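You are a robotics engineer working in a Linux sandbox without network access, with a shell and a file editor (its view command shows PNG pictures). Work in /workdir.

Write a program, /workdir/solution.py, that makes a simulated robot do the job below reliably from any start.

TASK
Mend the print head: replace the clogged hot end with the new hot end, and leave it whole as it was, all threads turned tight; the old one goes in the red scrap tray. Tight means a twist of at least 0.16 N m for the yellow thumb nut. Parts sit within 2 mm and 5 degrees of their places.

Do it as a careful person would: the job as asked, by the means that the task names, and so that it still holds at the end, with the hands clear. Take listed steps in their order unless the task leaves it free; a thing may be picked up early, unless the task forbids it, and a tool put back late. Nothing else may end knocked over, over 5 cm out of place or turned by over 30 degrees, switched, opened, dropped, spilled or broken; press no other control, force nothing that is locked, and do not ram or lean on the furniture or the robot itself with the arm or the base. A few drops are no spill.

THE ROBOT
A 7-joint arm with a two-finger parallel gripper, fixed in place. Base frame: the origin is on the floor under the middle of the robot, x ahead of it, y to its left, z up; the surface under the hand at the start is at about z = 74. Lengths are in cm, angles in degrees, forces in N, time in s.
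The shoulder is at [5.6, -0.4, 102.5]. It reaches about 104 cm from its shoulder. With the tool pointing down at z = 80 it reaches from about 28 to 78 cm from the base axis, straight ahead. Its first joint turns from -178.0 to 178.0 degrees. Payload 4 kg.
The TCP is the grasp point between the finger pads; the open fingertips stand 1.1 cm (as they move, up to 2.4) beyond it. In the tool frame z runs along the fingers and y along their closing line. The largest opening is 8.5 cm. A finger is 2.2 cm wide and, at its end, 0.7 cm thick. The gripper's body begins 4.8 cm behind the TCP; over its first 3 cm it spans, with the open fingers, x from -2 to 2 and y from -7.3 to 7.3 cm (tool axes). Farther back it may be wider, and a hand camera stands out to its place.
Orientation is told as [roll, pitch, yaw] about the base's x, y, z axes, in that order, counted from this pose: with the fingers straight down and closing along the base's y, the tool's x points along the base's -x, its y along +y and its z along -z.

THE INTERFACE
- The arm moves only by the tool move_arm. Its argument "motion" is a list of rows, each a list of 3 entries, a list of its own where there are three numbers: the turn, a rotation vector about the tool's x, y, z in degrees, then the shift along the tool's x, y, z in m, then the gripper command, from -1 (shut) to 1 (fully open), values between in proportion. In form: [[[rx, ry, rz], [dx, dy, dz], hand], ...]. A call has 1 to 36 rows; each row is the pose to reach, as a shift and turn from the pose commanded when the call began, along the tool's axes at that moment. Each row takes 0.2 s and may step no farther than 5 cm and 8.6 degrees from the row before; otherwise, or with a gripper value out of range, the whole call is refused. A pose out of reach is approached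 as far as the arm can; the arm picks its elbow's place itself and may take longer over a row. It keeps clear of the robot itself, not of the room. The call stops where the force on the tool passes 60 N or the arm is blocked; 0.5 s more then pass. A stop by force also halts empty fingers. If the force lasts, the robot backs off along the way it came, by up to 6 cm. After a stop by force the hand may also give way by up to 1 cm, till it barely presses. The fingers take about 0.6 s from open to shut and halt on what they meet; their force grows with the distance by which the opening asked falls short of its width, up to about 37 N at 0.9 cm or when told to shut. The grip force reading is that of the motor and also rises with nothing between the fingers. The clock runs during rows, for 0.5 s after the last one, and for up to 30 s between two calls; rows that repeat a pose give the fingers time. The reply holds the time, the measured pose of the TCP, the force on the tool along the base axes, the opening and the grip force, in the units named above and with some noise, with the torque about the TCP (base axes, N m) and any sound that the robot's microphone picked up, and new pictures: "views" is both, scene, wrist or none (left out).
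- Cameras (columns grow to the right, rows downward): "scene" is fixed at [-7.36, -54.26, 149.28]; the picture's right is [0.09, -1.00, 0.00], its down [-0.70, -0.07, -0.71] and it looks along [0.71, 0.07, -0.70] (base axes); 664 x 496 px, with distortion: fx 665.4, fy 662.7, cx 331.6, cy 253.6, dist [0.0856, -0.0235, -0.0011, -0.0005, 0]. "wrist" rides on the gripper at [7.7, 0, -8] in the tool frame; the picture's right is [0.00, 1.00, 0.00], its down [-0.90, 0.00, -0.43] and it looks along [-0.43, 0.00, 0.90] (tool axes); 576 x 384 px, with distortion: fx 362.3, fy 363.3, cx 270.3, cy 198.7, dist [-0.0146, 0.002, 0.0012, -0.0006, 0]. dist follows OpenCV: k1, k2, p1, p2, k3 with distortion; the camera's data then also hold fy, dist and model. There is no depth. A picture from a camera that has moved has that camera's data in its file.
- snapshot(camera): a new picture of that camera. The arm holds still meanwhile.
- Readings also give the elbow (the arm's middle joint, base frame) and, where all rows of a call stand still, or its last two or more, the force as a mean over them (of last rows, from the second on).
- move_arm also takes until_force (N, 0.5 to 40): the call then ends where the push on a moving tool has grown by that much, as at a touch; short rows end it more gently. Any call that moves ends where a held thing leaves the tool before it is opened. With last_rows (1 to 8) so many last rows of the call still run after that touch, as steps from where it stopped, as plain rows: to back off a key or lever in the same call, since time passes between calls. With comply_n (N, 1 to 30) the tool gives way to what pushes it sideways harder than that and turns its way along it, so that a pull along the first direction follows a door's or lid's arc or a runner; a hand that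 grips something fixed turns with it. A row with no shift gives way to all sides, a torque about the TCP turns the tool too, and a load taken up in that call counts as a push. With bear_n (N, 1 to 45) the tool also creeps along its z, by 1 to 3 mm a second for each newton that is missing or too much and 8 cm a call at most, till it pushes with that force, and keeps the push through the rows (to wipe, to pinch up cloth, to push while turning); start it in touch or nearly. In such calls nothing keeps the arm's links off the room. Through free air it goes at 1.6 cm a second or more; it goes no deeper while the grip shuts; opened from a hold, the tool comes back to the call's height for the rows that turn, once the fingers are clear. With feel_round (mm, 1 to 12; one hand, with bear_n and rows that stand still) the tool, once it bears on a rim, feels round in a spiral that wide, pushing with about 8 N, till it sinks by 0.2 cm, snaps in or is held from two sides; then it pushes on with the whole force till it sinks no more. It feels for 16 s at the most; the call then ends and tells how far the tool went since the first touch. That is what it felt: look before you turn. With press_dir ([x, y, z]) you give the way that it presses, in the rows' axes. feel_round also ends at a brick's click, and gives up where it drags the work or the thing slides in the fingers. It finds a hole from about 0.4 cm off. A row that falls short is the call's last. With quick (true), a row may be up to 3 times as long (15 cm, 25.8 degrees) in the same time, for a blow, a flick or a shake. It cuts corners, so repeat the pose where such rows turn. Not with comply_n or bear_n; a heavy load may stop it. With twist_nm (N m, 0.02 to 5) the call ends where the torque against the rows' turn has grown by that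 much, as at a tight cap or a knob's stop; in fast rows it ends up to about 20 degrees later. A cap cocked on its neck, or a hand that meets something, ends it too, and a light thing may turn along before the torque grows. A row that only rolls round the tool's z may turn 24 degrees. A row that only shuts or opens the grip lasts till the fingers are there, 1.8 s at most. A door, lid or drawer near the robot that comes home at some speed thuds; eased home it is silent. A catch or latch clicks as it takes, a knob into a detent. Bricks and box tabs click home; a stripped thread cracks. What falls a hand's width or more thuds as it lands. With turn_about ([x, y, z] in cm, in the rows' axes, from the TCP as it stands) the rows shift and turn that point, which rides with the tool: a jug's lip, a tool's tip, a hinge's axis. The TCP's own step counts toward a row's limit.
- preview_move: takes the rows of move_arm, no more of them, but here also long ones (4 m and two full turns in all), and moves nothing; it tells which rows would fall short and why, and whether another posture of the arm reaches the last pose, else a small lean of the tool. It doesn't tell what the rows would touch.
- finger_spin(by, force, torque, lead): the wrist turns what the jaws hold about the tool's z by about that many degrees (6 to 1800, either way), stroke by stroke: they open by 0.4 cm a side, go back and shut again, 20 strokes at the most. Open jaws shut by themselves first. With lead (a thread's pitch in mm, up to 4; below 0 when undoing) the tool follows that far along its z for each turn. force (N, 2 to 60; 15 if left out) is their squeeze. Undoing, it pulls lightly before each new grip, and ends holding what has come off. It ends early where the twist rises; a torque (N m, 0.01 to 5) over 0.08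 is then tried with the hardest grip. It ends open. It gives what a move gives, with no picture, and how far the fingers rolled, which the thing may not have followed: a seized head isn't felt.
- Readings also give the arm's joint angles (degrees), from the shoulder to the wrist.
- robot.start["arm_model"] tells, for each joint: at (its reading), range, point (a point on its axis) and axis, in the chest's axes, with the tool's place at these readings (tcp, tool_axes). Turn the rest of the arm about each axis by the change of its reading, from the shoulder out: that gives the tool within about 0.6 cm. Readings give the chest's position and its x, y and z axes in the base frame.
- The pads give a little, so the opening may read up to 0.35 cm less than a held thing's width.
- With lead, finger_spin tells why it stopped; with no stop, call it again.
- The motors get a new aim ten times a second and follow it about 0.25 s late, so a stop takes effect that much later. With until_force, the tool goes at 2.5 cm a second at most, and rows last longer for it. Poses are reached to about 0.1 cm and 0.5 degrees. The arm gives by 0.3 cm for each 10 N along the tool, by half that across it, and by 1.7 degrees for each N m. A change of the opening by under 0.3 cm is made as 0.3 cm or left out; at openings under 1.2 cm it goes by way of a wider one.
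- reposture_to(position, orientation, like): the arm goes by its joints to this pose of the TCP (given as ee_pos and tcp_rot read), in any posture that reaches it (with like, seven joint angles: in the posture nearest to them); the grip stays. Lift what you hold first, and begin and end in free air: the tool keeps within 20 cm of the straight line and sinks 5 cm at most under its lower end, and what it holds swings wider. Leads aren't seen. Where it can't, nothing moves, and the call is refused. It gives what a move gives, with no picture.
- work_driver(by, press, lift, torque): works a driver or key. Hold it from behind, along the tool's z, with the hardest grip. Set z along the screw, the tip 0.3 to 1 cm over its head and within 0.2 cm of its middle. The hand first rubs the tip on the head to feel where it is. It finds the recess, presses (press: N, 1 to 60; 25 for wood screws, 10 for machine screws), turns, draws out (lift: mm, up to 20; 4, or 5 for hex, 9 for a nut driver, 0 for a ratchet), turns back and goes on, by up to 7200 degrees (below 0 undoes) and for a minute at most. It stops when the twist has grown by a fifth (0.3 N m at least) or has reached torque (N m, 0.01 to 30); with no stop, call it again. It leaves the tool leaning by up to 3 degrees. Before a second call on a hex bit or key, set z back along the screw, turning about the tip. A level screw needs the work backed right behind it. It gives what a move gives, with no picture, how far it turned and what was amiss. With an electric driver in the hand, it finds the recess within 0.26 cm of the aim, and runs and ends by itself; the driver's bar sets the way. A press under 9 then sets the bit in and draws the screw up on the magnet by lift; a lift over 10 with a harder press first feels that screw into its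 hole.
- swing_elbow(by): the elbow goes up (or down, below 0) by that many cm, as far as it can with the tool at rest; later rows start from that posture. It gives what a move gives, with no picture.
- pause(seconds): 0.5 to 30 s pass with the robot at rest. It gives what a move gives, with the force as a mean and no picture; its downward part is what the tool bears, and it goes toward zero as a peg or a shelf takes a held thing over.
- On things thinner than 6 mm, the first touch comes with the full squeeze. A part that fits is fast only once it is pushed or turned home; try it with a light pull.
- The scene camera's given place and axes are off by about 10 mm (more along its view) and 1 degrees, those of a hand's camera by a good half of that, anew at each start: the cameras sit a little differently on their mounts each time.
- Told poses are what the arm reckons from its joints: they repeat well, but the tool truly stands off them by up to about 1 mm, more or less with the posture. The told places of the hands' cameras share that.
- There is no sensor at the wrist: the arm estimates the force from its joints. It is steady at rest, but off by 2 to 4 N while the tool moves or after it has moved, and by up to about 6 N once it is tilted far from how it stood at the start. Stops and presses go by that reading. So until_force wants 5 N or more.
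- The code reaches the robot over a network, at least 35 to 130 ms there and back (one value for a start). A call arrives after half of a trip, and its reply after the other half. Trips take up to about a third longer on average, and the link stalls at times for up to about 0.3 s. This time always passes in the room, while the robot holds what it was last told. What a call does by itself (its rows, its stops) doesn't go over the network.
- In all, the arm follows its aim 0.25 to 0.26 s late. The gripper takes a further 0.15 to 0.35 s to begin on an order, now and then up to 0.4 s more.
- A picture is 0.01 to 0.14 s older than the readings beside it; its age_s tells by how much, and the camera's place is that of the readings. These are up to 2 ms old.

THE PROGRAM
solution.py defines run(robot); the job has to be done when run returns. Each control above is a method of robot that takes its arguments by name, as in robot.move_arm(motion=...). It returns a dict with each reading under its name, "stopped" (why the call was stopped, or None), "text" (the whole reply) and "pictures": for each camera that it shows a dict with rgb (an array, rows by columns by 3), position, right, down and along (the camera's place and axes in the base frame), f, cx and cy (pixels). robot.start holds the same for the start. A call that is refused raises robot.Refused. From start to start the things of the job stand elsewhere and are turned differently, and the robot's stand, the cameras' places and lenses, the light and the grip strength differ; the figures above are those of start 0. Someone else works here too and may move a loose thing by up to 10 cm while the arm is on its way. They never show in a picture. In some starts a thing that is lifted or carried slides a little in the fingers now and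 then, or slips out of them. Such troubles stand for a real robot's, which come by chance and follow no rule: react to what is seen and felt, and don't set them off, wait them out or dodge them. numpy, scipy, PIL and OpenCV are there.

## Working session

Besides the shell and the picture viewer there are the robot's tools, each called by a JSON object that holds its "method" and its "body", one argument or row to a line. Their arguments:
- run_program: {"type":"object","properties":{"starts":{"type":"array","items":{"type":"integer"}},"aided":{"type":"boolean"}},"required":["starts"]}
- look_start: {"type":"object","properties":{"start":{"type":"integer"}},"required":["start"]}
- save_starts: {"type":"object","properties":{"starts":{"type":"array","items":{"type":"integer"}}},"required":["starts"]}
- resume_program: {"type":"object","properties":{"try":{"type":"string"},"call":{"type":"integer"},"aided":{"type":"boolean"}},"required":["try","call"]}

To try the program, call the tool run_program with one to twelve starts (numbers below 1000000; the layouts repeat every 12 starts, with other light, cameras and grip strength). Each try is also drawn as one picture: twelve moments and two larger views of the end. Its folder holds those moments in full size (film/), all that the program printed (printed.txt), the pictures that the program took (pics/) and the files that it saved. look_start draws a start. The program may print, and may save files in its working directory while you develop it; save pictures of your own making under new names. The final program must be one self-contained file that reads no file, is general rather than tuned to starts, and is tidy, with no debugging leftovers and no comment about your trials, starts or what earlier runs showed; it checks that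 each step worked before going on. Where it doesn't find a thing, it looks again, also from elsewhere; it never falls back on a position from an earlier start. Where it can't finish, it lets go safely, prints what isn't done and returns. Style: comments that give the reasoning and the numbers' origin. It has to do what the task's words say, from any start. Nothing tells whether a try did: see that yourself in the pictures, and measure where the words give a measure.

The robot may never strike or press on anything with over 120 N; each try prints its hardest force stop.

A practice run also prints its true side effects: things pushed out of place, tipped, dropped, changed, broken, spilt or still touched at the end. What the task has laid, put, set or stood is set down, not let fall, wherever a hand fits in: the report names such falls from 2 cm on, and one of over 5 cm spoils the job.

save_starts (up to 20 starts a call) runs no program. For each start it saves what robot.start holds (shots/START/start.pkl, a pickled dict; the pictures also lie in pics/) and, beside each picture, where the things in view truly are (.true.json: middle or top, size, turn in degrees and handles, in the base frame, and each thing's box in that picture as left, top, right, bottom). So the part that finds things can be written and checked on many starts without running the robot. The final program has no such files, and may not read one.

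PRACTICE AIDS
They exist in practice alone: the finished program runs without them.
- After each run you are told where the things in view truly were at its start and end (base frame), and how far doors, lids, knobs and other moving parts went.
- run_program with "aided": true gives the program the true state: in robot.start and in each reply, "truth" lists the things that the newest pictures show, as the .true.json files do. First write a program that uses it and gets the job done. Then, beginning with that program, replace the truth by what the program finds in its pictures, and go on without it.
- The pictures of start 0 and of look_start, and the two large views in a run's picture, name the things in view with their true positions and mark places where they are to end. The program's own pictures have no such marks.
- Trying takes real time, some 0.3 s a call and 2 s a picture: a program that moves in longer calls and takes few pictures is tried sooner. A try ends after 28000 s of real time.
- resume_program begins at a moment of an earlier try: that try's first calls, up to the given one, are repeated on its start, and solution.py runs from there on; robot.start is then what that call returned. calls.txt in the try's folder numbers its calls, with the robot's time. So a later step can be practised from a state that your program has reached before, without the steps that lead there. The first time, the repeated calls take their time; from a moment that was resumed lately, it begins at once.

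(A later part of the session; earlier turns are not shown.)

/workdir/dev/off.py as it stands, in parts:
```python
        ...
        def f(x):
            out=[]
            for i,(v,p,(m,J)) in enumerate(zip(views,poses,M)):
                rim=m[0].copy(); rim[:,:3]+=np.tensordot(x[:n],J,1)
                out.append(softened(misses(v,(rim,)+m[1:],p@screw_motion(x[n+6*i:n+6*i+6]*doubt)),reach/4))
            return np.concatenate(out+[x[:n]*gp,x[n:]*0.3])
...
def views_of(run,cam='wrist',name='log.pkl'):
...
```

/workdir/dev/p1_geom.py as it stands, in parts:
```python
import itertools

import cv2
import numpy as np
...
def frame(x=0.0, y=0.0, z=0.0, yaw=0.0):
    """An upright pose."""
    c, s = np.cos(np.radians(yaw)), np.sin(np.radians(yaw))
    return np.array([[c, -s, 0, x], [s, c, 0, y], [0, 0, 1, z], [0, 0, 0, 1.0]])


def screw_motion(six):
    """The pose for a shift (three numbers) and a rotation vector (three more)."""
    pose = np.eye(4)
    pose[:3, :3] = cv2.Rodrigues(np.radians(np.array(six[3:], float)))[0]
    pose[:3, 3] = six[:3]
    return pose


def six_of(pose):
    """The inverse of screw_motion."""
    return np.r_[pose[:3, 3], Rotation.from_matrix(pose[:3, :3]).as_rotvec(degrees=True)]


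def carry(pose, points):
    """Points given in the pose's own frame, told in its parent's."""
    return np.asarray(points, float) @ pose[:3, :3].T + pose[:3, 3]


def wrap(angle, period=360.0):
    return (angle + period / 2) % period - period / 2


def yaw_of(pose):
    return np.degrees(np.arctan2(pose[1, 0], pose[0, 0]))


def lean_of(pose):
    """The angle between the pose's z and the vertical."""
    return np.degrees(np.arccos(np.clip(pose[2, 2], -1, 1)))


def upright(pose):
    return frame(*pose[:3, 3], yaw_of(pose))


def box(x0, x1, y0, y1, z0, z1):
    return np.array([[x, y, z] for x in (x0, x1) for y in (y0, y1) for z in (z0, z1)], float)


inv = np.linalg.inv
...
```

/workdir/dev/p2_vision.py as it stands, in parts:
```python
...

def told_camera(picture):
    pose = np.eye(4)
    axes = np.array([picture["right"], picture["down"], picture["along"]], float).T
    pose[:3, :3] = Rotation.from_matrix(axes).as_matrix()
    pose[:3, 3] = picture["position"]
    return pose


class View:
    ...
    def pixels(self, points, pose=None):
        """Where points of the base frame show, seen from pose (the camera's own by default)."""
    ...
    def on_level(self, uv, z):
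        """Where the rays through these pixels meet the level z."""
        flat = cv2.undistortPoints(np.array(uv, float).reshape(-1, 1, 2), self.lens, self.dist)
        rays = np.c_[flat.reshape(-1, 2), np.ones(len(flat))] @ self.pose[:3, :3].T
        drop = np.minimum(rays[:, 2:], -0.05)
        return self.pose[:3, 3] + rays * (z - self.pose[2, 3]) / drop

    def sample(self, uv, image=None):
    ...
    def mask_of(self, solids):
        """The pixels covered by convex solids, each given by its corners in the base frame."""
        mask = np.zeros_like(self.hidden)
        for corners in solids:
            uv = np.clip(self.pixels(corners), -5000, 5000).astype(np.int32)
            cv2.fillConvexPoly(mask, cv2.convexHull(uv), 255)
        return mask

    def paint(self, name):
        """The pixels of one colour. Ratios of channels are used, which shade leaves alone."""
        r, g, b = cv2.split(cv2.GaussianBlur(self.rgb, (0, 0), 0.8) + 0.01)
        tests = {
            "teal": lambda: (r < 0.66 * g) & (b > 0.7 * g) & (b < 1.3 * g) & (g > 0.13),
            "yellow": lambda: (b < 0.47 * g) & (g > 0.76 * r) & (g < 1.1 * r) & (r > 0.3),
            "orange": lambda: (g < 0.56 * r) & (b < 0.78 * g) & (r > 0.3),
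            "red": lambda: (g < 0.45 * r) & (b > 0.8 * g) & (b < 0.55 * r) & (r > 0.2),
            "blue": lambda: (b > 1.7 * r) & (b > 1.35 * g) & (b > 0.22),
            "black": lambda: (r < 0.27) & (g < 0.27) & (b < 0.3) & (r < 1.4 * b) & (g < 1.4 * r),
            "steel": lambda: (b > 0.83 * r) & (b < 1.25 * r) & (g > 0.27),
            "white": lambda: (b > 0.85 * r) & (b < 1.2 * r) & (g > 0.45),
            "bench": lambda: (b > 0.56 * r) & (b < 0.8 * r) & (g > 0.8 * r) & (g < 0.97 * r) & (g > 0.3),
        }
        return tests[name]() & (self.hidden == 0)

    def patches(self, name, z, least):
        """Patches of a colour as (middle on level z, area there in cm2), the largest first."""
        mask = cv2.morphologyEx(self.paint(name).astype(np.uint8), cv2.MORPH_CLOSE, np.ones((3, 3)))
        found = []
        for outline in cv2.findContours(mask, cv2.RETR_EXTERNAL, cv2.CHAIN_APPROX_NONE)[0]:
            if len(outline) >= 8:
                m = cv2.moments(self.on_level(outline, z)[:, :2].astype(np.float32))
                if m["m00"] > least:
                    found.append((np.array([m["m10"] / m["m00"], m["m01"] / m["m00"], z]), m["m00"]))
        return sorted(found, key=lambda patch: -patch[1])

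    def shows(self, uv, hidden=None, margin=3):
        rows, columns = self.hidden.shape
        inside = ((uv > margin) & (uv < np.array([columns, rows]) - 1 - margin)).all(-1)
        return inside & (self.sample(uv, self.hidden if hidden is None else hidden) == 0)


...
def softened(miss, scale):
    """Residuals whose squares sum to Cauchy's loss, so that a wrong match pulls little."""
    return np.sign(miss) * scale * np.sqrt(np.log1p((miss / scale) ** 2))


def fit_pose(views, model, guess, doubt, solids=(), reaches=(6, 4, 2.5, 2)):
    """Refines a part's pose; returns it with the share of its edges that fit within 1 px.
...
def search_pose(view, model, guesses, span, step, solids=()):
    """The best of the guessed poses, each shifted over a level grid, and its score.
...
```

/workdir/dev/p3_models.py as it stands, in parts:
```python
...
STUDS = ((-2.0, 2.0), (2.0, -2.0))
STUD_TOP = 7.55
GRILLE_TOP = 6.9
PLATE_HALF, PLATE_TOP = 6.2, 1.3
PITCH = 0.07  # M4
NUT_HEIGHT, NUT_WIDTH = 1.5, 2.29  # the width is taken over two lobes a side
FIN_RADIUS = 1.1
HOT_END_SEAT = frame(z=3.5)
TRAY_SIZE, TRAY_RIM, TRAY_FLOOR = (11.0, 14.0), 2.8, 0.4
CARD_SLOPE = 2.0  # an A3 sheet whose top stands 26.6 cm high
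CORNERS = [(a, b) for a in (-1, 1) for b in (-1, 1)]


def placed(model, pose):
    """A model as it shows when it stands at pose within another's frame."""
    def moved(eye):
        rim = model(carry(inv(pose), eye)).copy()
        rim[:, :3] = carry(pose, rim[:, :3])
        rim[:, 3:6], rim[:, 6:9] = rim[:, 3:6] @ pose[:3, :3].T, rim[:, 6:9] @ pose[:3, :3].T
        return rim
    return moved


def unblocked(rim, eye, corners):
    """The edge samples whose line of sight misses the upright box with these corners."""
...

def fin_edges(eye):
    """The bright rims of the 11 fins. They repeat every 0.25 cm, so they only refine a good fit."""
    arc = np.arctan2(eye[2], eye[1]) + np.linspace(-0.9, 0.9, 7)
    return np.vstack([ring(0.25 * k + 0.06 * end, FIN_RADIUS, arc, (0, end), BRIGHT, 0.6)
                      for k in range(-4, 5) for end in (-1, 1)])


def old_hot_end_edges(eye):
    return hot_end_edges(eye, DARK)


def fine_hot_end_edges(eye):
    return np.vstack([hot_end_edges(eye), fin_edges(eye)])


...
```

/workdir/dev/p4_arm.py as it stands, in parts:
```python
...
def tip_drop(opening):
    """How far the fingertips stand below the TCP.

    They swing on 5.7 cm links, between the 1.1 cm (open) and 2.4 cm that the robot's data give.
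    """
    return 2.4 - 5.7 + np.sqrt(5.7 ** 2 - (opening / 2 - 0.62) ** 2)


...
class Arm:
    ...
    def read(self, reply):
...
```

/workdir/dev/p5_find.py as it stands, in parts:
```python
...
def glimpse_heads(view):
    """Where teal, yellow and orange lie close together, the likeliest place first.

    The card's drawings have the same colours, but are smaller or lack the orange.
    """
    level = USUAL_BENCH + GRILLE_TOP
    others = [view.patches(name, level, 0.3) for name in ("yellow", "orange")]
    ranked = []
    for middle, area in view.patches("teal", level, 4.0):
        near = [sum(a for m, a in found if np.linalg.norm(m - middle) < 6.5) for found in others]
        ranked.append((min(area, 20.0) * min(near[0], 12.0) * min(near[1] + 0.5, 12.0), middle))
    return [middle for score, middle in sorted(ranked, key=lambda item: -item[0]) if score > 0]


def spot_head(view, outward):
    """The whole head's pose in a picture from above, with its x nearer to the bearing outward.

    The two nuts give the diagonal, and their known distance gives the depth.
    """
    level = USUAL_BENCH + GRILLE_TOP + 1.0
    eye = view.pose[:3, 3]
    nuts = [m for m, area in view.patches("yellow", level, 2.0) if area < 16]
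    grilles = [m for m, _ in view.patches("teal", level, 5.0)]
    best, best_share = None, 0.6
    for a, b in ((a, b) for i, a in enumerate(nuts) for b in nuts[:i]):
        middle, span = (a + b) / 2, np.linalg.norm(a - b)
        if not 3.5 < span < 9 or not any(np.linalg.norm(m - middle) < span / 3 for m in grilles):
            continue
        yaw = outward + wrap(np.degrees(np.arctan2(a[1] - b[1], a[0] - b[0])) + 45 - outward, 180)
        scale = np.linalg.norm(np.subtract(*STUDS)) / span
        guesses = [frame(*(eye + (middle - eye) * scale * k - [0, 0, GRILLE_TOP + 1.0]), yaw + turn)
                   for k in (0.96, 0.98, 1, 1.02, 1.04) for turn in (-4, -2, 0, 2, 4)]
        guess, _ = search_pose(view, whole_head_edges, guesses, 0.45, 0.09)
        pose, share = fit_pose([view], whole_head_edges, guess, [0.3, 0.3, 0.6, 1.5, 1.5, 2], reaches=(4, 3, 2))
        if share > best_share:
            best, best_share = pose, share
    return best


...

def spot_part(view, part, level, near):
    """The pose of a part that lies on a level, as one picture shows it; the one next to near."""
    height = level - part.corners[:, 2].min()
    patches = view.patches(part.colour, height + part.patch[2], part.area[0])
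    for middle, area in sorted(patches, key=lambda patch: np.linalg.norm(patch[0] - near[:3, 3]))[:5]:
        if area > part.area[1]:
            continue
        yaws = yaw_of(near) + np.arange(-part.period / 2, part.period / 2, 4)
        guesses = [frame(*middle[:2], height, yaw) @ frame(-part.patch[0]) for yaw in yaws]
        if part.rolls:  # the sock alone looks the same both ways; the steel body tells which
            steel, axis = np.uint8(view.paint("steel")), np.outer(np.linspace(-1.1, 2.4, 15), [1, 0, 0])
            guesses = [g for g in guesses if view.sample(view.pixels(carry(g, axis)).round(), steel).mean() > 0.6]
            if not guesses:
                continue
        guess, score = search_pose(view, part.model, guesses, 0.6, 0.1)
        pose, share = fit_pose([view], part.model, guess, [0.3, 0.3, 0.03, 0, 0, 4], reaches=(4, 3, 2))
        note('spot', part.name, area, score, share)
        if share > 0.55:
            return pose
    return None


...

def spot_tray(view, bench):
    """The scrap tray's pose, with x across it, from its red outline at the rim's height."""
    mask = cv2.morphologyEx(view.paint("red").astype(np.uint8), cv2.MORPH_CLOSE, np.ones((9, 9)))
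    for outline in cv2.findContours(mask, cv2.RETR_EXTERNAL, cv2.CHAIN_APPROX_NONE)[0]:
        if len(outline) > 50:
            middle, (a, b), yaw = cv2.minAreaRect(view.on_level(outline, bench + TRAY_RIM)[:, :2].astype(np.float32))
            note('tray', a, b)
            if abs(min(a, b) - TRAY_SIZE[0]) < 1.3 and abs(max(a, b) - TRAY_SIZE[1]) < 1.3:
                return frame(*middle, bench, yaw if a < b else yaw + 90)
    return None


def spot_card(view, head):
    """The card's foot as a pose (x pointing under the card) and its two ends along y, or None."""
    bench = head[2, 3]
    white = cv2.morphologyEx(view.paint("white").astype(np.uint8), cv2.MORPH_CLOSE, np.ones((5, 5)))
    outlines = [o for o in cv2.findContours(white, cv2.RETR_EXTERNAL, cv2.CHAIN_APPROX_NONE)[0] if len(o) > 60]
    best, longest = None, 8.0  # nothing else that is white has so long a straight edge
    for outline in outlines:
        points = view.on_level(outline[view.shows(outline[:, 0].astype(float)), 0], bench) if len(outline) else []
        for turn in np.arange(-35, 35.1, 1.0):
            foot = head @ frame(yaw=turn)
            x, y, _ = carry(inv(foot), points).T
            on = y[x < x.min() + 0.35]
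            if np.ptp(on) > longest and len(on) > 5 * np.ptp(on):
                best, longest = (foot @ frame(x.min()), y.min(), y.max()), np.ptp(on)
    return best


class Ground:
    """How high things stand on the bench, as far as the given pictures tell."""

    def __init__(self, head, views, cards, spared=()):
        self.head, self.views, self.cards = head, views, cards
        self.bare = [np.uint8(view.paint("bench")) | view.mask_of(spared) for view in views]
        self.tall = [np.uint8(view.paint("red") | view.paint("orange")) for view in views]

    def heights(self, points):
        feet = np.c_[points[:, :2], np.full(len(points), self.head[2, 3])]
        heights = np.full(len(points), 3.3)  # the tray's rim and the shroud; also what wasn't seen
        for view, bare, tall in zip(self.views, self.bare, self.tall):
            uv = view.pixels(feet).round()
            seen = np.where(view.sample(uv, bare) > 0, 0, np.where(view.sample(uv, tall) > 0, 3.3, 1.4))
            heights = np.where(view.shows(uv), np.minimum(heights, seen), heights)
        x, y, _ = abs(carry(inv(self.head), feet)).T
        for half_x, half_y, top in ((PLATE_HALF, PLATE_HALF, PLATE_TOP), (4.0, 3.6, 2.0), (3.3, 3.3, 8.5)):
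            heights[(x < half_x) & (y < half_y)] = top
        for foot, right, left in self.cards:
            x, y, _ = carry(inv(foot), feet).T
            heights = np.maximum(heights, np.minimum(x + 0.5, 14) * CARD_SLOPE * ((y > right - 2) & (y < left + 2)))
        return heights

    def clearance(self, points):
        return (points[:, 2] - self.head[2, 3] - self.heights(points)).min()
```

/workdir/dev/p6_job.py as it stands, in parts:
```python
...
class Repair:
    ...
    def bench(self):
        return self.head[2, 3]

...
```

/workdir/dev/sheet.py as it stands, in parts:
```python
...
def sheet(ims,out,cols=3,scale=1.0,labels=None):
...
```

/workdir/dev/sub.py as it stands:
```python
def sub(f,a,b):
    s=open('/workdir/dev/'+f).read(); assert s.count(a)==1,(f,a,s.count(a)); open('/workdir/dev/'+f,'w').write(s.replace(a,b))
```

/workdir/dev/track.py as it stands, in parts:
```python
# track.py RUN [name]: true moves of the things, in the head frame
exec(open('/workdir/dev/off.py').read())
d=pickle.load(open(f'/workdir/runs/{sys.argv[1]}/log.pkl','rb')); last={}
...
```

View /tmp/a.png

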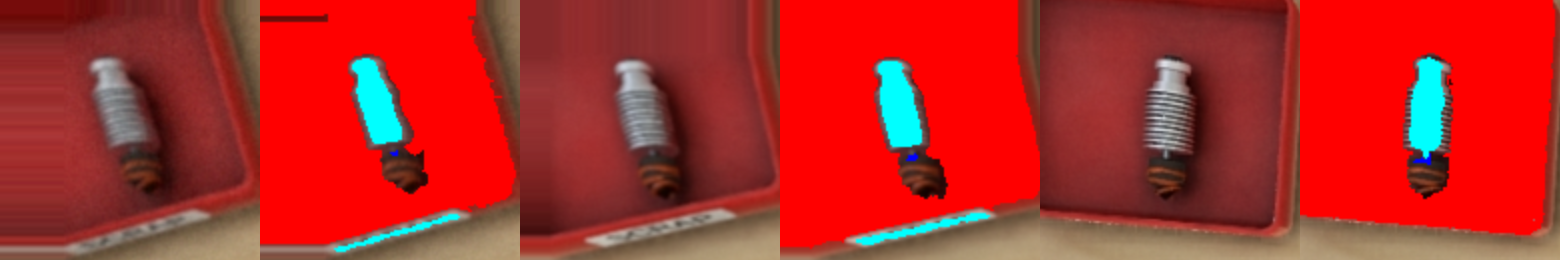

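```bash
cd /workdir && cp -r dev /tmp/dev_018 && python3 - <<'EOF'
exec(open('/workdir/dev/sub.py').read())
def cut(f,a,b,new):
    s=open('/workdir/dev/'+f).read(); i=s.index(a); j=s.index(b,i) if b else len(s); open('/workdir/dev/'+f,'w').write(s[:i]+new+s[j:])
sub('p1_geom.py','import itertools\n','import itertools\nfrom collections import namedtuple\n')
sub('p1_geom.py','''def six_of(pose):''','''def pitched(angle):
    """A turn about y, which tips z toward x."""
    return screw_motion([0, 0, 0, 0, angle, 0])


def six_of(pose):''')
sub('p1_geom.py','"""The inverse of screw_motion."""','"""A pose\'s shift and rotation vector."""')
sub('p2_vision.py','''

def told_camera(''','''
Patch = namedtuple("Patch", "middle area outline")


def told_camera(''')
sub('p2_vision.py','''            "steel": lambda''','''            "burnt": lambda: (g < 0.3) & (b < 0.3) & (r < 0.55) & (r > 0.9 * g) & (g > 0.42 * r),
            "steel": lambda''')
cut('p2_vision.py','        """Patches of a colour as','        mask = cv2.morph','''        """Patches of a colour with their middles and areas (cm2) on the level z, largest first."""
''')
sub('p2_vision.py','''found.append((np.array([m["m10"] / m["m00"], m["m01"] / m["m00"], z]), m["m00"]))
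        return sorted(found, key=lambda patch: -patch[1])''','''middle = np.array([m["m10"] / m["m00"], m["m01"] / m["m00"], z])
                    found.append(Patch(middle, m["m00"], outline))
        return sorted(found, key=lambda patch: -patch.area)''')
sub('p5_find.py','for middle, area in view.patches("teal", level, 4.0):','for middle, area, _ in view.patches("teal", level, 4.0):')
sub('p5_find.py','for m, a in found if','for m, a, _ in found if')
sub('p5_find.py','[m for m, area in view.patches("yellow", level, 2.0) if area < 16]','[patch.middle for patch in view.patches("yellow", level, 2.0) if patch.area < 16]')
sub('p5_find.py','[m for m, _ in view.patches("teal", level, 5.0)]','[patch.middle for patch in view.patches("teal", level, 5.0)]')

cut('p3_models.py','def fin_edges(eye):','def old_hot_end_edges','')
cut('p3_models.py','def fine_hot_end_edges(eye):',None,'''def prism(outline, *levels):
    return np.array([(x, y, z) for x, y in outline for z in levels])


class Part:
    """A loose part: how it looks, how it is held, and where it belongs and is."""

    model = None  # gives its edges as they show to an eye in its own frame
    hull = None  # the corners of a convex body round it
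    patch = None  # the middle of what has its colour
    areas = None  # the least and most of that (cm2) that a picture from above may show
    period = 360  # the turn after which it looks the same
    width = None  # between the fingers
    tips = None  # the fingertips' height in its frame as it is put in

    def __init__(self, name, colour, seat):
        self.name, self.colour = name, colour
        self.seat = seat  # its pose in the head's frame
        self.hold = frame(z=self.tips + tip_drop(self.width), yaw=180)  # the hand's in its own
        self.middle = np.array([0, 0, (self.hull[:, 2].min() + self.hull[:, 2].max()) / 2])
        self.mounted = True
        self.pose = None  # where it was last seen or put
        self.spot = None  # a free place for it on the bench

    def bottom(self, pose):
        return carry(pose, self.hull)[:, 2].min()

    def squared(self, held):
        """Its pose in the hand's frame, without turns that make no difference."""
        return held


class Layer(Part):
    """One of the 5 x 5 cm parts that are stacked on the studs."""

    areas, width = (3.0, 75.0), 5.0

    def __init__(self, name, colour, model, foot, height, tips, period):
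        self.model, self.tips, self.period = model, tips, period
        outline = [(a * x, b * y) for a, b in CORNERS for x, y in ((2.5, 2.33), (2.33, 2.5))]
        self.hull, self.patch = prism(outline, 0, height), np.array([0, 0, height / 2])
        super().__init__(name, colour, frame(z=foot))


class Nut(Part):
    model, period, tips = staticmethod(nut_edges), 45, 0.25
    patch, areas = np.array([0, 0, 0.9]), (1.5, 14.0)
    hull = np.vstack([prism(1.18 * BEARINGS, 0.43, 1.47), prism(0.7 * BEARINGS, 0)])
    width = 2.29  # over two lobes a side

    def __init__(self, x, y):
        super().__init__("thumb nut", "yellow", frame(x, y, GRILLE_TOP))

    def squared(self, held):
        """Any lobe is as good as another."""
        return min((held @ frame(yaw=turn) for turn in range(0, 360, 45)), key=lambda pose: pose[1, 1])


class HotEnd(Part):
    hull, patch, areas = box(-3.6, 3.0, -1.1, 1.1, -1.1, 1.1), np.array([-2.4, 0, 0]), (0.6, 6.0)
    width, tips = 2 * FIN_RADIUS, -0.65

    def __init__(self, name, colour, model):
        self.model = model
        super().__init__(name, colour, frame(z=3.5))

    def squared(self, held):
        """It is round, so its roll is counted from the fingers."""
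        return held @ screw_motion([0, 0, 0, -np.degrees(np.arctan2(held[2, 1], held[2, 2])), 0, 0])
''')
sub('p3_models.py','''PLATE_HALF, PLATE_TOP = 6.2, 1.3
''','''PLATE_HALF = 6.2
# What stays on the bench: the plate, the carriage, the hot end's saddles and the studs.
FIXTURE = ([box(-PLATE_HALF, PLATE_HALF, -PLATE_HALF, PLATE_HALF, 0, 1.3), box(-4, 4, -3.6, 3.6, 0, 2.0),
            box(-1.9, 2.4, -1.2, 1.2, 0, 4.0)]
           + [box(x - 0.4, x + 0.4, y - 0.4, y + 0.4, 0, STUD_TOP) for x, y in STUDS])
''')
sub('p3_models.py','NUT_HEIGHT, NUT_WIDTH = 1.5, 2.29  # the width is taken over two lobes a side\n','NUT_HEIGHT = 1.5\n')
sub('p3_models.py','HOT_END_SEAT = frame(z=3.5)\n','')
sub('p3_models.py','''for b in (-1, 1)]

''','''for b in (-1, 1)]
BEARINGS = np.array([(np.cos(a), np.sin(a)) for a in np.radians(np.arange(0, 360, 15))])

''')
sub('p3_models.py','    return rim\n\n\n\n','    return rim\n\n\n')

cut('p5_find.py','\ndef spot_part(view','def spot_tray(','''def follow_patch(views, part, patch):
    """Where the lines of sight to a patch of the first picture meet, and its outline in each."""
    eye = views[0].pose[:3, 3]
    sight = (eye - patch.middle) / (eye[2] - patch.middle[2])
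    points = patch.middle + np.outer(np.arange(-1.5, 11, 0.1), sight)  # up to the studs' tops and more
    others = [view.patches(part.colour, patch.middle[2], part.areas[0]) for view in views[1:]]
    if not all(others):
        return None, None
    gaps = [np.linalg.norm(view.pixels(points)[:, None] - view.pixels([p.middle for p in found]), axis=2)
            for view, found in zip(views[1:], others)]
    worst = np.max([gap.min(1) for gap in gaps], axis=0)
    best = np.argmin(sum(gap.min(1) ** 2 for gap in gaps))
    if worst[best] > 20:  # pixels, about 1 cm
        return None, None
    return points[best], [patch.outline] + [found[gap[best].argmin()].outline for gap, found in zip(gaps, others)]


def level_guess(view, part, point):
    """The best fitting level, face-up pose with the part's patch at point."""
    yaws = yaw_of(part.pose) + np.arange(-part.period / 2, part.period / 2, 4)
    guesses = [frame(*point, yaw) @ frame(*-part.patch) for yaw in yaws]
    if isinstance(part, HotEnd):  # the sock alone looks the same both ways; the steel tells which
        steel, axis = np.uint8(view.paint("steel")), np.outer(np.linspace(-1.1, 2.4, 15), [1, 0, 0])
        guesses = [g for g in guesses if view.sample(view.pixels(carry(g, axis)).round(), steel).mean() > 0.6]
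    return search_pose(view, part.model, guesses, 0.6, 0.1)[0] if guesses else None


def hull_pose(views, outlines, part, point, bench):
    """The pose in which the part's hull fills its outlines, however it lies; good to 0.15 cm or so.

    Outlines are compared by how far they reach in 24 directions, which leaves holes aside.
    """
    reach = np.array([(outline[:, 0] @ BEARINGS.T).max(0) + 0.5 for outline in outlines])
    hull = part.hull - part.patch

    def gaps(points):
        return np.stack([(view.pixels(points) @ BEARINGS.T).max(-2) for view in views], -2) - reach

    def residuals(change, start):
        points = carry(start @ screw_motion(change * [0.1, 0.1, 0.1, 3, 3, 3]), hull)
        over = points[:, 2].min() - bench  # it can't sink in, and is likely to rest on the bench
        return np.r_[softened(gaps(points), 1.5).ravel(), 30 * min(over, 0), softened(15 * over, 2)]

    attitudes = Rotation.random(600, random_state=0).as_matrix()
    costs = (softened(gaps(point + hull @ attitudes.transpose(0, 2, 1)), 3) ** 2).sum((1, 2))
    fits = []
    for attitude in attitudes[np.argsort(costs)[:16]]:
        start = frame(*point)
        start[:3, :3] = attitude
        fit = least_squares(residuals, np.zeros(6), args=(start,), method="lm", max_nfev=250)
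        fits.append((fit.cost, start @ screw_motion(fit.x * [0.1, 0.1, 0.1, 3, 3, 3])))
    pose = min(fits, key=lambda fit: fit[0])[1]
    note('hull', part.name, np.percentile(abs(gaps(carry(pose, hull))), [50, 70, 90]), np.sort([f[0] for f in fits])[[0, 3, 7]])
    return pose @ frame(*-part.patch) if np.percentile(abs(gaps(carry(pose, hull))), 70) < 3.5 else None


def leaning_hot_end(views, part, point, bench):
    """The best pose of a hot end that leans or lies on something, and the share of edges that fit."""
    level, fits = level_guess(views[-1], part, point), [(None, 0.0)]
    for angle in (-24, -12, 0, 12, 24) if level is not None else ():
        guess = level @ frame(*part.patch) @ pitched(angle) @ frame(*-part.patch)
        pose, share = fit_pose(views, part.model, guess, [0.4, 0.4, 0.4, 0, 8, 6], reaches=(8, 5, 3, 2))
        if abs(pose[2, 0]) > 0.12 or pose[2, 3] > bench + FIN_RADIUS + 0.4:
            fits.append((pose, share))
    return max(fits, key=lambda fit: fit[1])


def spot_part(views, part, patch, bench):
    """The pose of the part behind a patch in the first picture, or None; the others are close-ups.

    Also tells whether it lies flat and face up on the bench, where the pose is good to 0.05 cm.
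    """
    point, outlines = follow_patch(views, part, patch)
    if point is None:
        return None, False
    resting = bench - part.hull[:, 2].min()
    pose, share = level_guess(views[-1], part, np.r_[point[:2], resting + part.patch[2]]), 0.0
    if pose is not None:
        pose, share = fit_pose(views[1:], part.model, pose, [0.3, 0.3, 0.3, 0, 0, 4])
        note('flat', part.name, share, pose[2, 3] - resting, point[2] - resting - part.patch[2])
        if abs(pose[2, 3] - resting) > 0.2:  # the knob of a nut on its head lies 0.4 cm lower
            share = 0.0
        pose[2, 3] = resting
    if isinstance(part, HotEnd):
        leaning, its_share = leaning_hot_end(views[1:], part, point, bench)
        note('leaning', its_share)
        if its_share > max(share + 0.08, 0.55):  # lying flat is the likelier
            return leaning, False
        return (pose, True) if share > 0.55 else (None, False)
    if share > 0.55:
        return pose, True
    pose = hull_pose(views, outlines, part, point, bench)
    if pose is not None and isinstance(part, Layer):
        # Its hull is the same eight ways round. Flat on the bench, its face would have shown if it
        # were up; otherwise it is taken to have turned as little as may be.
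        ways = [pose @ frame(*part.patch, turn) @ pitched(flip) @ frame(*-part.patch)
                for turn in range(0, 360, 90) for flip in (0, 180)]
        if abs(pose[2, 2]) > 0.995 and carry(pose, part.patch)[2] < resting + part.patch[2] + 0.2:
            ways = [way for way in ways if way[2, 2] < 0]
        pose = max(ways, key=lambda way: np.trace(way[:3, :3].T @ part.pose[:3, :3]) + 2 * way[2, 2] * part.pose[2, 2])
    return pose, False


''')
sub('p5_find.py','''        points = view.on_level(outline[view.shows(outline[:, 0].astype(float)), 0], bench) if len(outline) else []
''','''        points = view.on_level(outline, bench)[view.shows(outline[:, 0].astype(float))]
        if len(points) < 40:
            continue
''')
cut('p5_find.py','class Ground:',None,'''class Ground:
    """How high things stand on the bench, as far as the given pictures tell.

    blocks are upright boxes in the head's frame; spared are solids that are to be overlooked.
    """

    def __init__(self, head, blocks, cards, views, spared=()):
        self.head, self.blocks, self.cards, self.views = head, blocks, cards, views
        self.bare = [np.uint8(view.paint("bench")) | view.mask_of(spared) for view in views]
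        self.tall = [np.uint8(view.paint("red") | view.paint("orange")) for view in views]

    def heights(self, points):
        feet = np.c_[points[:, :2], np.full(len(points), self.head[2, 3])]
        heights = np.full(len(points), 3.3)  # the tray's rim and the shroud; also what wasn't seen
        for view, bare, tall in zip(self.views, self.bare, self.tall):
            uv = view.pixels(feet).round()
            seen = np.where(view.sample(uv, bare) > 0, 0, np.where(view.sample(uv, tall) > 0, 3.3, 1.4))
            heights = np.where(view.shows(uv), np.minimum(heights, seen), heights)
        local = carry(inv(self.head), feet)[:, :2]
        heights[abs(local).max(1) < PLATE_HALF] = 0
        for corners in self.blocks:
            over = ((local > corners.min(0)[:2]) & (local < corners.max(0)[:2])).all(1)
            heights = np.maximum(heights, over * corners[:, 2].max())
        for foot, right, left in self.cards:
            x, y, _ = carry(inv(foot), feet).T
            heights = np.maximum(heights, np.minimum(x + 0.5, 14) * CARD_SLOPE * ((y > right - 2) & (y < left + 2)))
        return heights

    def overlap(self, points):
        """How deep each point is in something that stands on the bench."""
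        heights = self.heights(points)
        return np.maximum(self.head[2, 3] + heights + 0.1 - points[:, 2], 0) * (heights > 0)
''')
EOF
cat > /tmp/n3.py <<'EOF'
exec(open('/workdir/dev/off.py').read())
import time
def parts(): return {'grille':Layer("grille","teal",grille_edges,6.1,.8,.17,90),'cooling':Layer("fan","black",fan_edges,5.1,1.,.2,90),'shroud':Layer("shroud","orange",shroud_edges,2,3.1,1.5,360),'nut':Nut(0,0),'new':HotEnd('new','blue',hot_end_edges)}
msgs=[]
def note(*a): msgs.append(' '.join(str(np.round(x,2)) if isinstance(x,(float,np.floating,np.ndarray)) else str(x) for x in a))
for s in map(int,sys.argv[1:]):
    V,d=views_of(f'018_start{s}'); H=d['head']; bench=H[2,3]
    loc={}
    for l in open(f'runs/018_start{s}/notes.txt'):
        if ' located ' in l: loc[int(l[1:l.index(']')])]=l
    for i,v in enumerate(V):
        n=v.tag.split()[0]
        if not n.isdigit() or int(n) not in loc: continue
        l=loc[int(n)]; key=[k for k in parts() if k in l][0]; part=parts()[key]
        six=np.array(l[l.rindex('[')+1:l.rindex(']')].split(),float); old=H@screw_motion(six); part.pose=upright(old)
        views=V[i-2:i+1]
        P=sorted(views[0].patches(part.colour,bench+1,part.areas[0]),key=lambda p:np.linalg.norm(p.middle-carry(old,part.patch)))
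        msgs.clear(); t=time.time(); pose,flat=spot_part(views,part,P[0],bench)
        print(s,n,'a%.1f'%P[0].area,flat,None if pose is None else np.round(six_of(inv(old)@pose),1 if not flat else 2)[[0,1,2,4,5]] if flat or key=='new' else (np.round(carry(inv(old),carry(pose,part.patch)),2),round(lean_of(pose))),'|'.join(msgs),'%.1fs'%(time.time()-t))
EOF
python3 /tmp/n3.py 2 3 4 8 | cut -c1-170
```

```text
2 274 a2.0 True [-0. -0. -0.  0. -0.] flat new 0.9 0.04 0.4|leaning 0.89 0.7s
2 303 a1.6 True [-0.    0.    0.    0.    0.01] flat new 0.94 0.02 0.2|leaning 0.77 0.8s
2 346 a27.3 True [ 0.   -0.   -0.02  0.    0.  ] flat shroud 0.94 0.06 1.45 0.6s
2 386 a21.9 True [ 0.    0.    0.02  0.   -0.01] flat fan 0.94 -0.07 0.3 0.2s
2 423 a22.5 True [ 0.04  0.    0.01  0.   -0.11] flat grille 0.7 -0.07 0.3 0.7s
2 460 a4.3 True [-0.   -0.    0.    0.   -3.72] flat thumb nut 0.84 0.01 0.3 0.1s
2 546 a4.7 True [ 0.   -0.    0.    0.   -0.86] flat thumb nut 0.77 -0.0 0.3 0.1s
3 280 a1.7 False [ 0.  -0.1  0.4 -8.5 -1.8] flat new 0.67 -0.21 -0.1|leaning 0.82 0.9s
3 311 a1.7 True [-0.    0.   -0.    0.    0.03] flat new 0.87 0.02 0.1|leaning 0.74 0.7s
3 351 a27.1 True [-0.    0.   -0.01  0.   -0.01] flat shroud 0.94 0.03 1.35 0.5s
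3 385 a22.4 True [ 0.   -0.    0.03  0.    0.04] flat fan 0.98 -0.13 0.2 0.2s
3 425 a22.9 True [ 0.    0.    0.01  0.   -0.04] flat grille 0.96 -0.03 0.3 0.4s
3 467 a4.3 True [-0.01  0.01  0.    0.   -4.67] flat thumb nut 0.77 -0.0 0.3 0.1s
3 551 a4.8 True [-0.01  0.    0.    0.   -1.91] flat thumb nut 0.75 0.04 0.3 0.1s
3 567 a4.3 True [-0.   -0.   -0.    0.   -1.01] flat thumb nut 0.74 0.06 0.2 0.1s
4 267 a2.0 True [-0.  0.  0.  0. -0.] flat new 0.9 0.01 0.2|leaning 0.78 0.8s
4 299 a27.1 True [-0.   -0.   -0.02  0.   -0.  ] flat shroud 0.89 0.06 1.45 0.6s
4 335 a22.5 True [-0.    0.   -0.01  0.   -0.02] flat fan 0.99 0.04 0.5 0.2s
4 367 a23.0 True [-0.   -0.   -0.01  0.   -0.01] flat grille 1.0 0.04 0.4 0.3s
4 407 a4.4 True [-0.    0.   -0.    0.   -3.52] flat thumb nut 0.8 0.05 0.4 0.1s
4 485 a4.5 True [ 0.   -0.    0.    0.    0.67] flat thumb nut 0.94 -0.04 0.2 0.1s
4 564 a4.1 False (array([-0.04,  0.01,  1.03]), 175) flat thumb nut 0.71 -0.31 0.0|hull thumb nut [0.29 0.48 0.73] [7.59 7.59 9.92] 2.7s
4 599 a4.0 False (array([ 0.  , -0.01,  0.76]), 171) flat thumb nut 0.85 -0.35 -0.1|hull thumb nut [0.31 0.5  1.07] [ 9.38 10.78 15.62] 1.3s
4 615 a4.0 False (array([ 0.02, -0.  ,  0.74]), 173) flat thumb nut 0.8 -0.37 -0.1|hull thumb nut [0.33 0.5  0.92] [8.17 8.23 9.19] 0.9s
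4 654 a4.9 False (array([0.02, 0.01, 0.7 ]), 175) flat thumb nut 0.76 -0.36 -0.2|hull thumb nut [0.33 0.44 0.76] [7.3  7.44 8.39] 0.9s
4 670 a3.9 False (array([ 0.01, -0.01,  0.68]), 175) flat thumb nut 0.8 -0.45 -0.2|hull thumb nut [0.3  0.42 0.79] [ 6.52  6.74 14.08] 1.3s
4 686 a3.9 False (array([ 0.01, -0.01,  0.69]), 176) flat thumb nut 0.86 -0.42 -0.1|hull thumb nut [0.28 0.4  0.71] [5.96 6.04 6.98] 1.1s
4 737 a4.0 False (array([0.  , 0.01, 0.76]), 172) flat thumb nut 0.78 -0.35 -0.1|hull thumb nut [0.39 0.56 0.83] [ 9.08  9.32 12.85] 1.6s
4 766 a3.9 False (array([ 0.01, -0.02,  0.7 ]), 174) flat thumb nut 0.85 -0.44 -0.2|hull thumb nut [0.33 0.5  0.88] [7.62 7.65 9.92] 0.8s
4 818 a4.0 False (array([ 0.04, -0.04,  0.78]), 173) flat thumb nut 0.71 -0.34 0.0|hull thumb nut [0.33 0.45 0.7 ] [6.88 8.86 9.42] 2.1s
8 266 a1.0 False [ 0.  -0.   0.  -1.2 -0.1] flat new 0.7 -0.33 0.2|leaning 0.91 0.7s
8 295 a1.7 True [-0.    0.   -0.01  0.    0.02] flat new 0.95 0.04 0.3|leaning 0.64 0.7s
8 342 a26.9 True [-0.   -0.   -0.01  0.   -0.01] flat shroud 0.97 0.05 1.35 0.6s
8 383 a22.7 True [ 0.    0.    0.01  0.   -0.01] flat fan 1.0 -0.02 0.4 0.2s
8 425 a23.1 True [-0.   -0.   -0.01  0.   -0.01] flat grille 1.0 0.03 0.3 0.2s
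8 471 a4.3 True [ 0.01  0.02  0.    0.   -6.76] flat thumb nut 0.77 0.07 0.3 0.2s
8 560 a4.2 True [ 0.    0.01  0.01  0.   -3.72] flat thumb nut 0.88 -0.02 0.3 0.1s
```

```bash
cd /workdir && cat > /tmp/n4.py <<'EOF'
exec(open('/tmp/n3.py').read().split('for s in map')[0])
E=[]
for s in range(12):
    V,d=views_of(f'018_start{s}'); H=d['head']; bench=H[2,3]
    loc={int(l[1:l.index(']')]):l for l in open(f'runs/018_start{s}/notes.txt') if ' located ' in l}
    for i,v in enumerate(V):
        n=v.tag.split()[0]
        if not n.isdigit() or int(n) not in loc: continue
        l=loc[int(n)]; key=[k for k in parts() if k in l][0]; part=parts()[key]
        if key not in('nut','new') or (s==4 and int(n)>540): continue
        six=np.array(l[l.rindex('[')+1:l.rindex(']')].split(),float); old=H@screw_motion(six); part.pose=upright(old)
        views=V[i-2:i+1]
        P=sorted(views[0].patches(part.colour,bench+1,part.areas[0]),key=lambda p:np.linalg.norm(p.middle-carry(old,part.patch)))
        msgs.clear(); pose,flat=spot_part(views,part,P[0],bench)
        t=min([t for t in v.r['truth'] if key in t['name']],key=lambda t:np.linalg.norm(t['centre']-old[:3,3]))
        if key=='nut': E.append([wrap(yaw_of(p)-t['yaw'],45) for p in(old,pose)])
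        elif not flat or abs(old[2,0])>.05 or '0.6' in msgs[0][:13] or '0.7' in msgs[0][:13]: print(s,n,flat,[ (round(carry(p,[-.3,0,0])[2]-bench,2),round(np.degrees(np.arcsin(p[2,0])),1)) for p in (old,pose)],'true z',round(t['centre'][2]-74,1),t['tilt'],msgs)
print(np.round(np.array(E).T,0))
V,d=views_of('018_start3'); v=[v for v in V if v.tag.startswith('280 ')][0]; V2,d=views_of('018_start8'); w=[v for v in V2 if v.tag.startswith('266 ')][0]
V3,d=views_of('018_start2'); g=[v for v in V3 if v.tag.startswith('423 ')][0]
V4,d=views_of('018_start2'); o=[v for v in V3 if 'scrap_old/look' in v.tag][0]; m=u8(o); m[o.paint('burnt')]=(0,255,255)
sheet([u8(v),u8(w),u8(g),m],'/tmp/a.png',2,1,['3','8','2','burnt'])
EOF
python3 /tmp/n4.py
```

```text
3 280 False [(np.float64(1.42), np.float64(16.9)), (np.float64(1.79), np.float64(25.4))] true z 1.4 19 ['flat new 0.67 -0.21 -0.1', 'leaning 0.82']
6 270 True [(np.float64(1.1), np.float64(0.0)), (np.float64(1.1), np.float64(0.0))] true z 1.1 0 ['flat new 0.78 0.1 0.4', 'leaning 0.75']
8 266 False [(np.float64(1.24), np.float64(10.2)), (np.float64(1.27), np.float64(11.4))] true z 1.3 18 ['flat new 0.7 -0.33 0.2', 'leaning 0.91']
[[ 20.  21. -22.  22.  22.  20.  21. -21.  21.  21. -21.  21.  22. -22. -22.  22. -22. -22. -22. -22.  21.]
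 [ 16.  22.  20.  21.  17.  18.  20.  20.  22.  20.  17.  20.  21.  22.  21.  15.  20.  20.  17.  20.  21.]]
```

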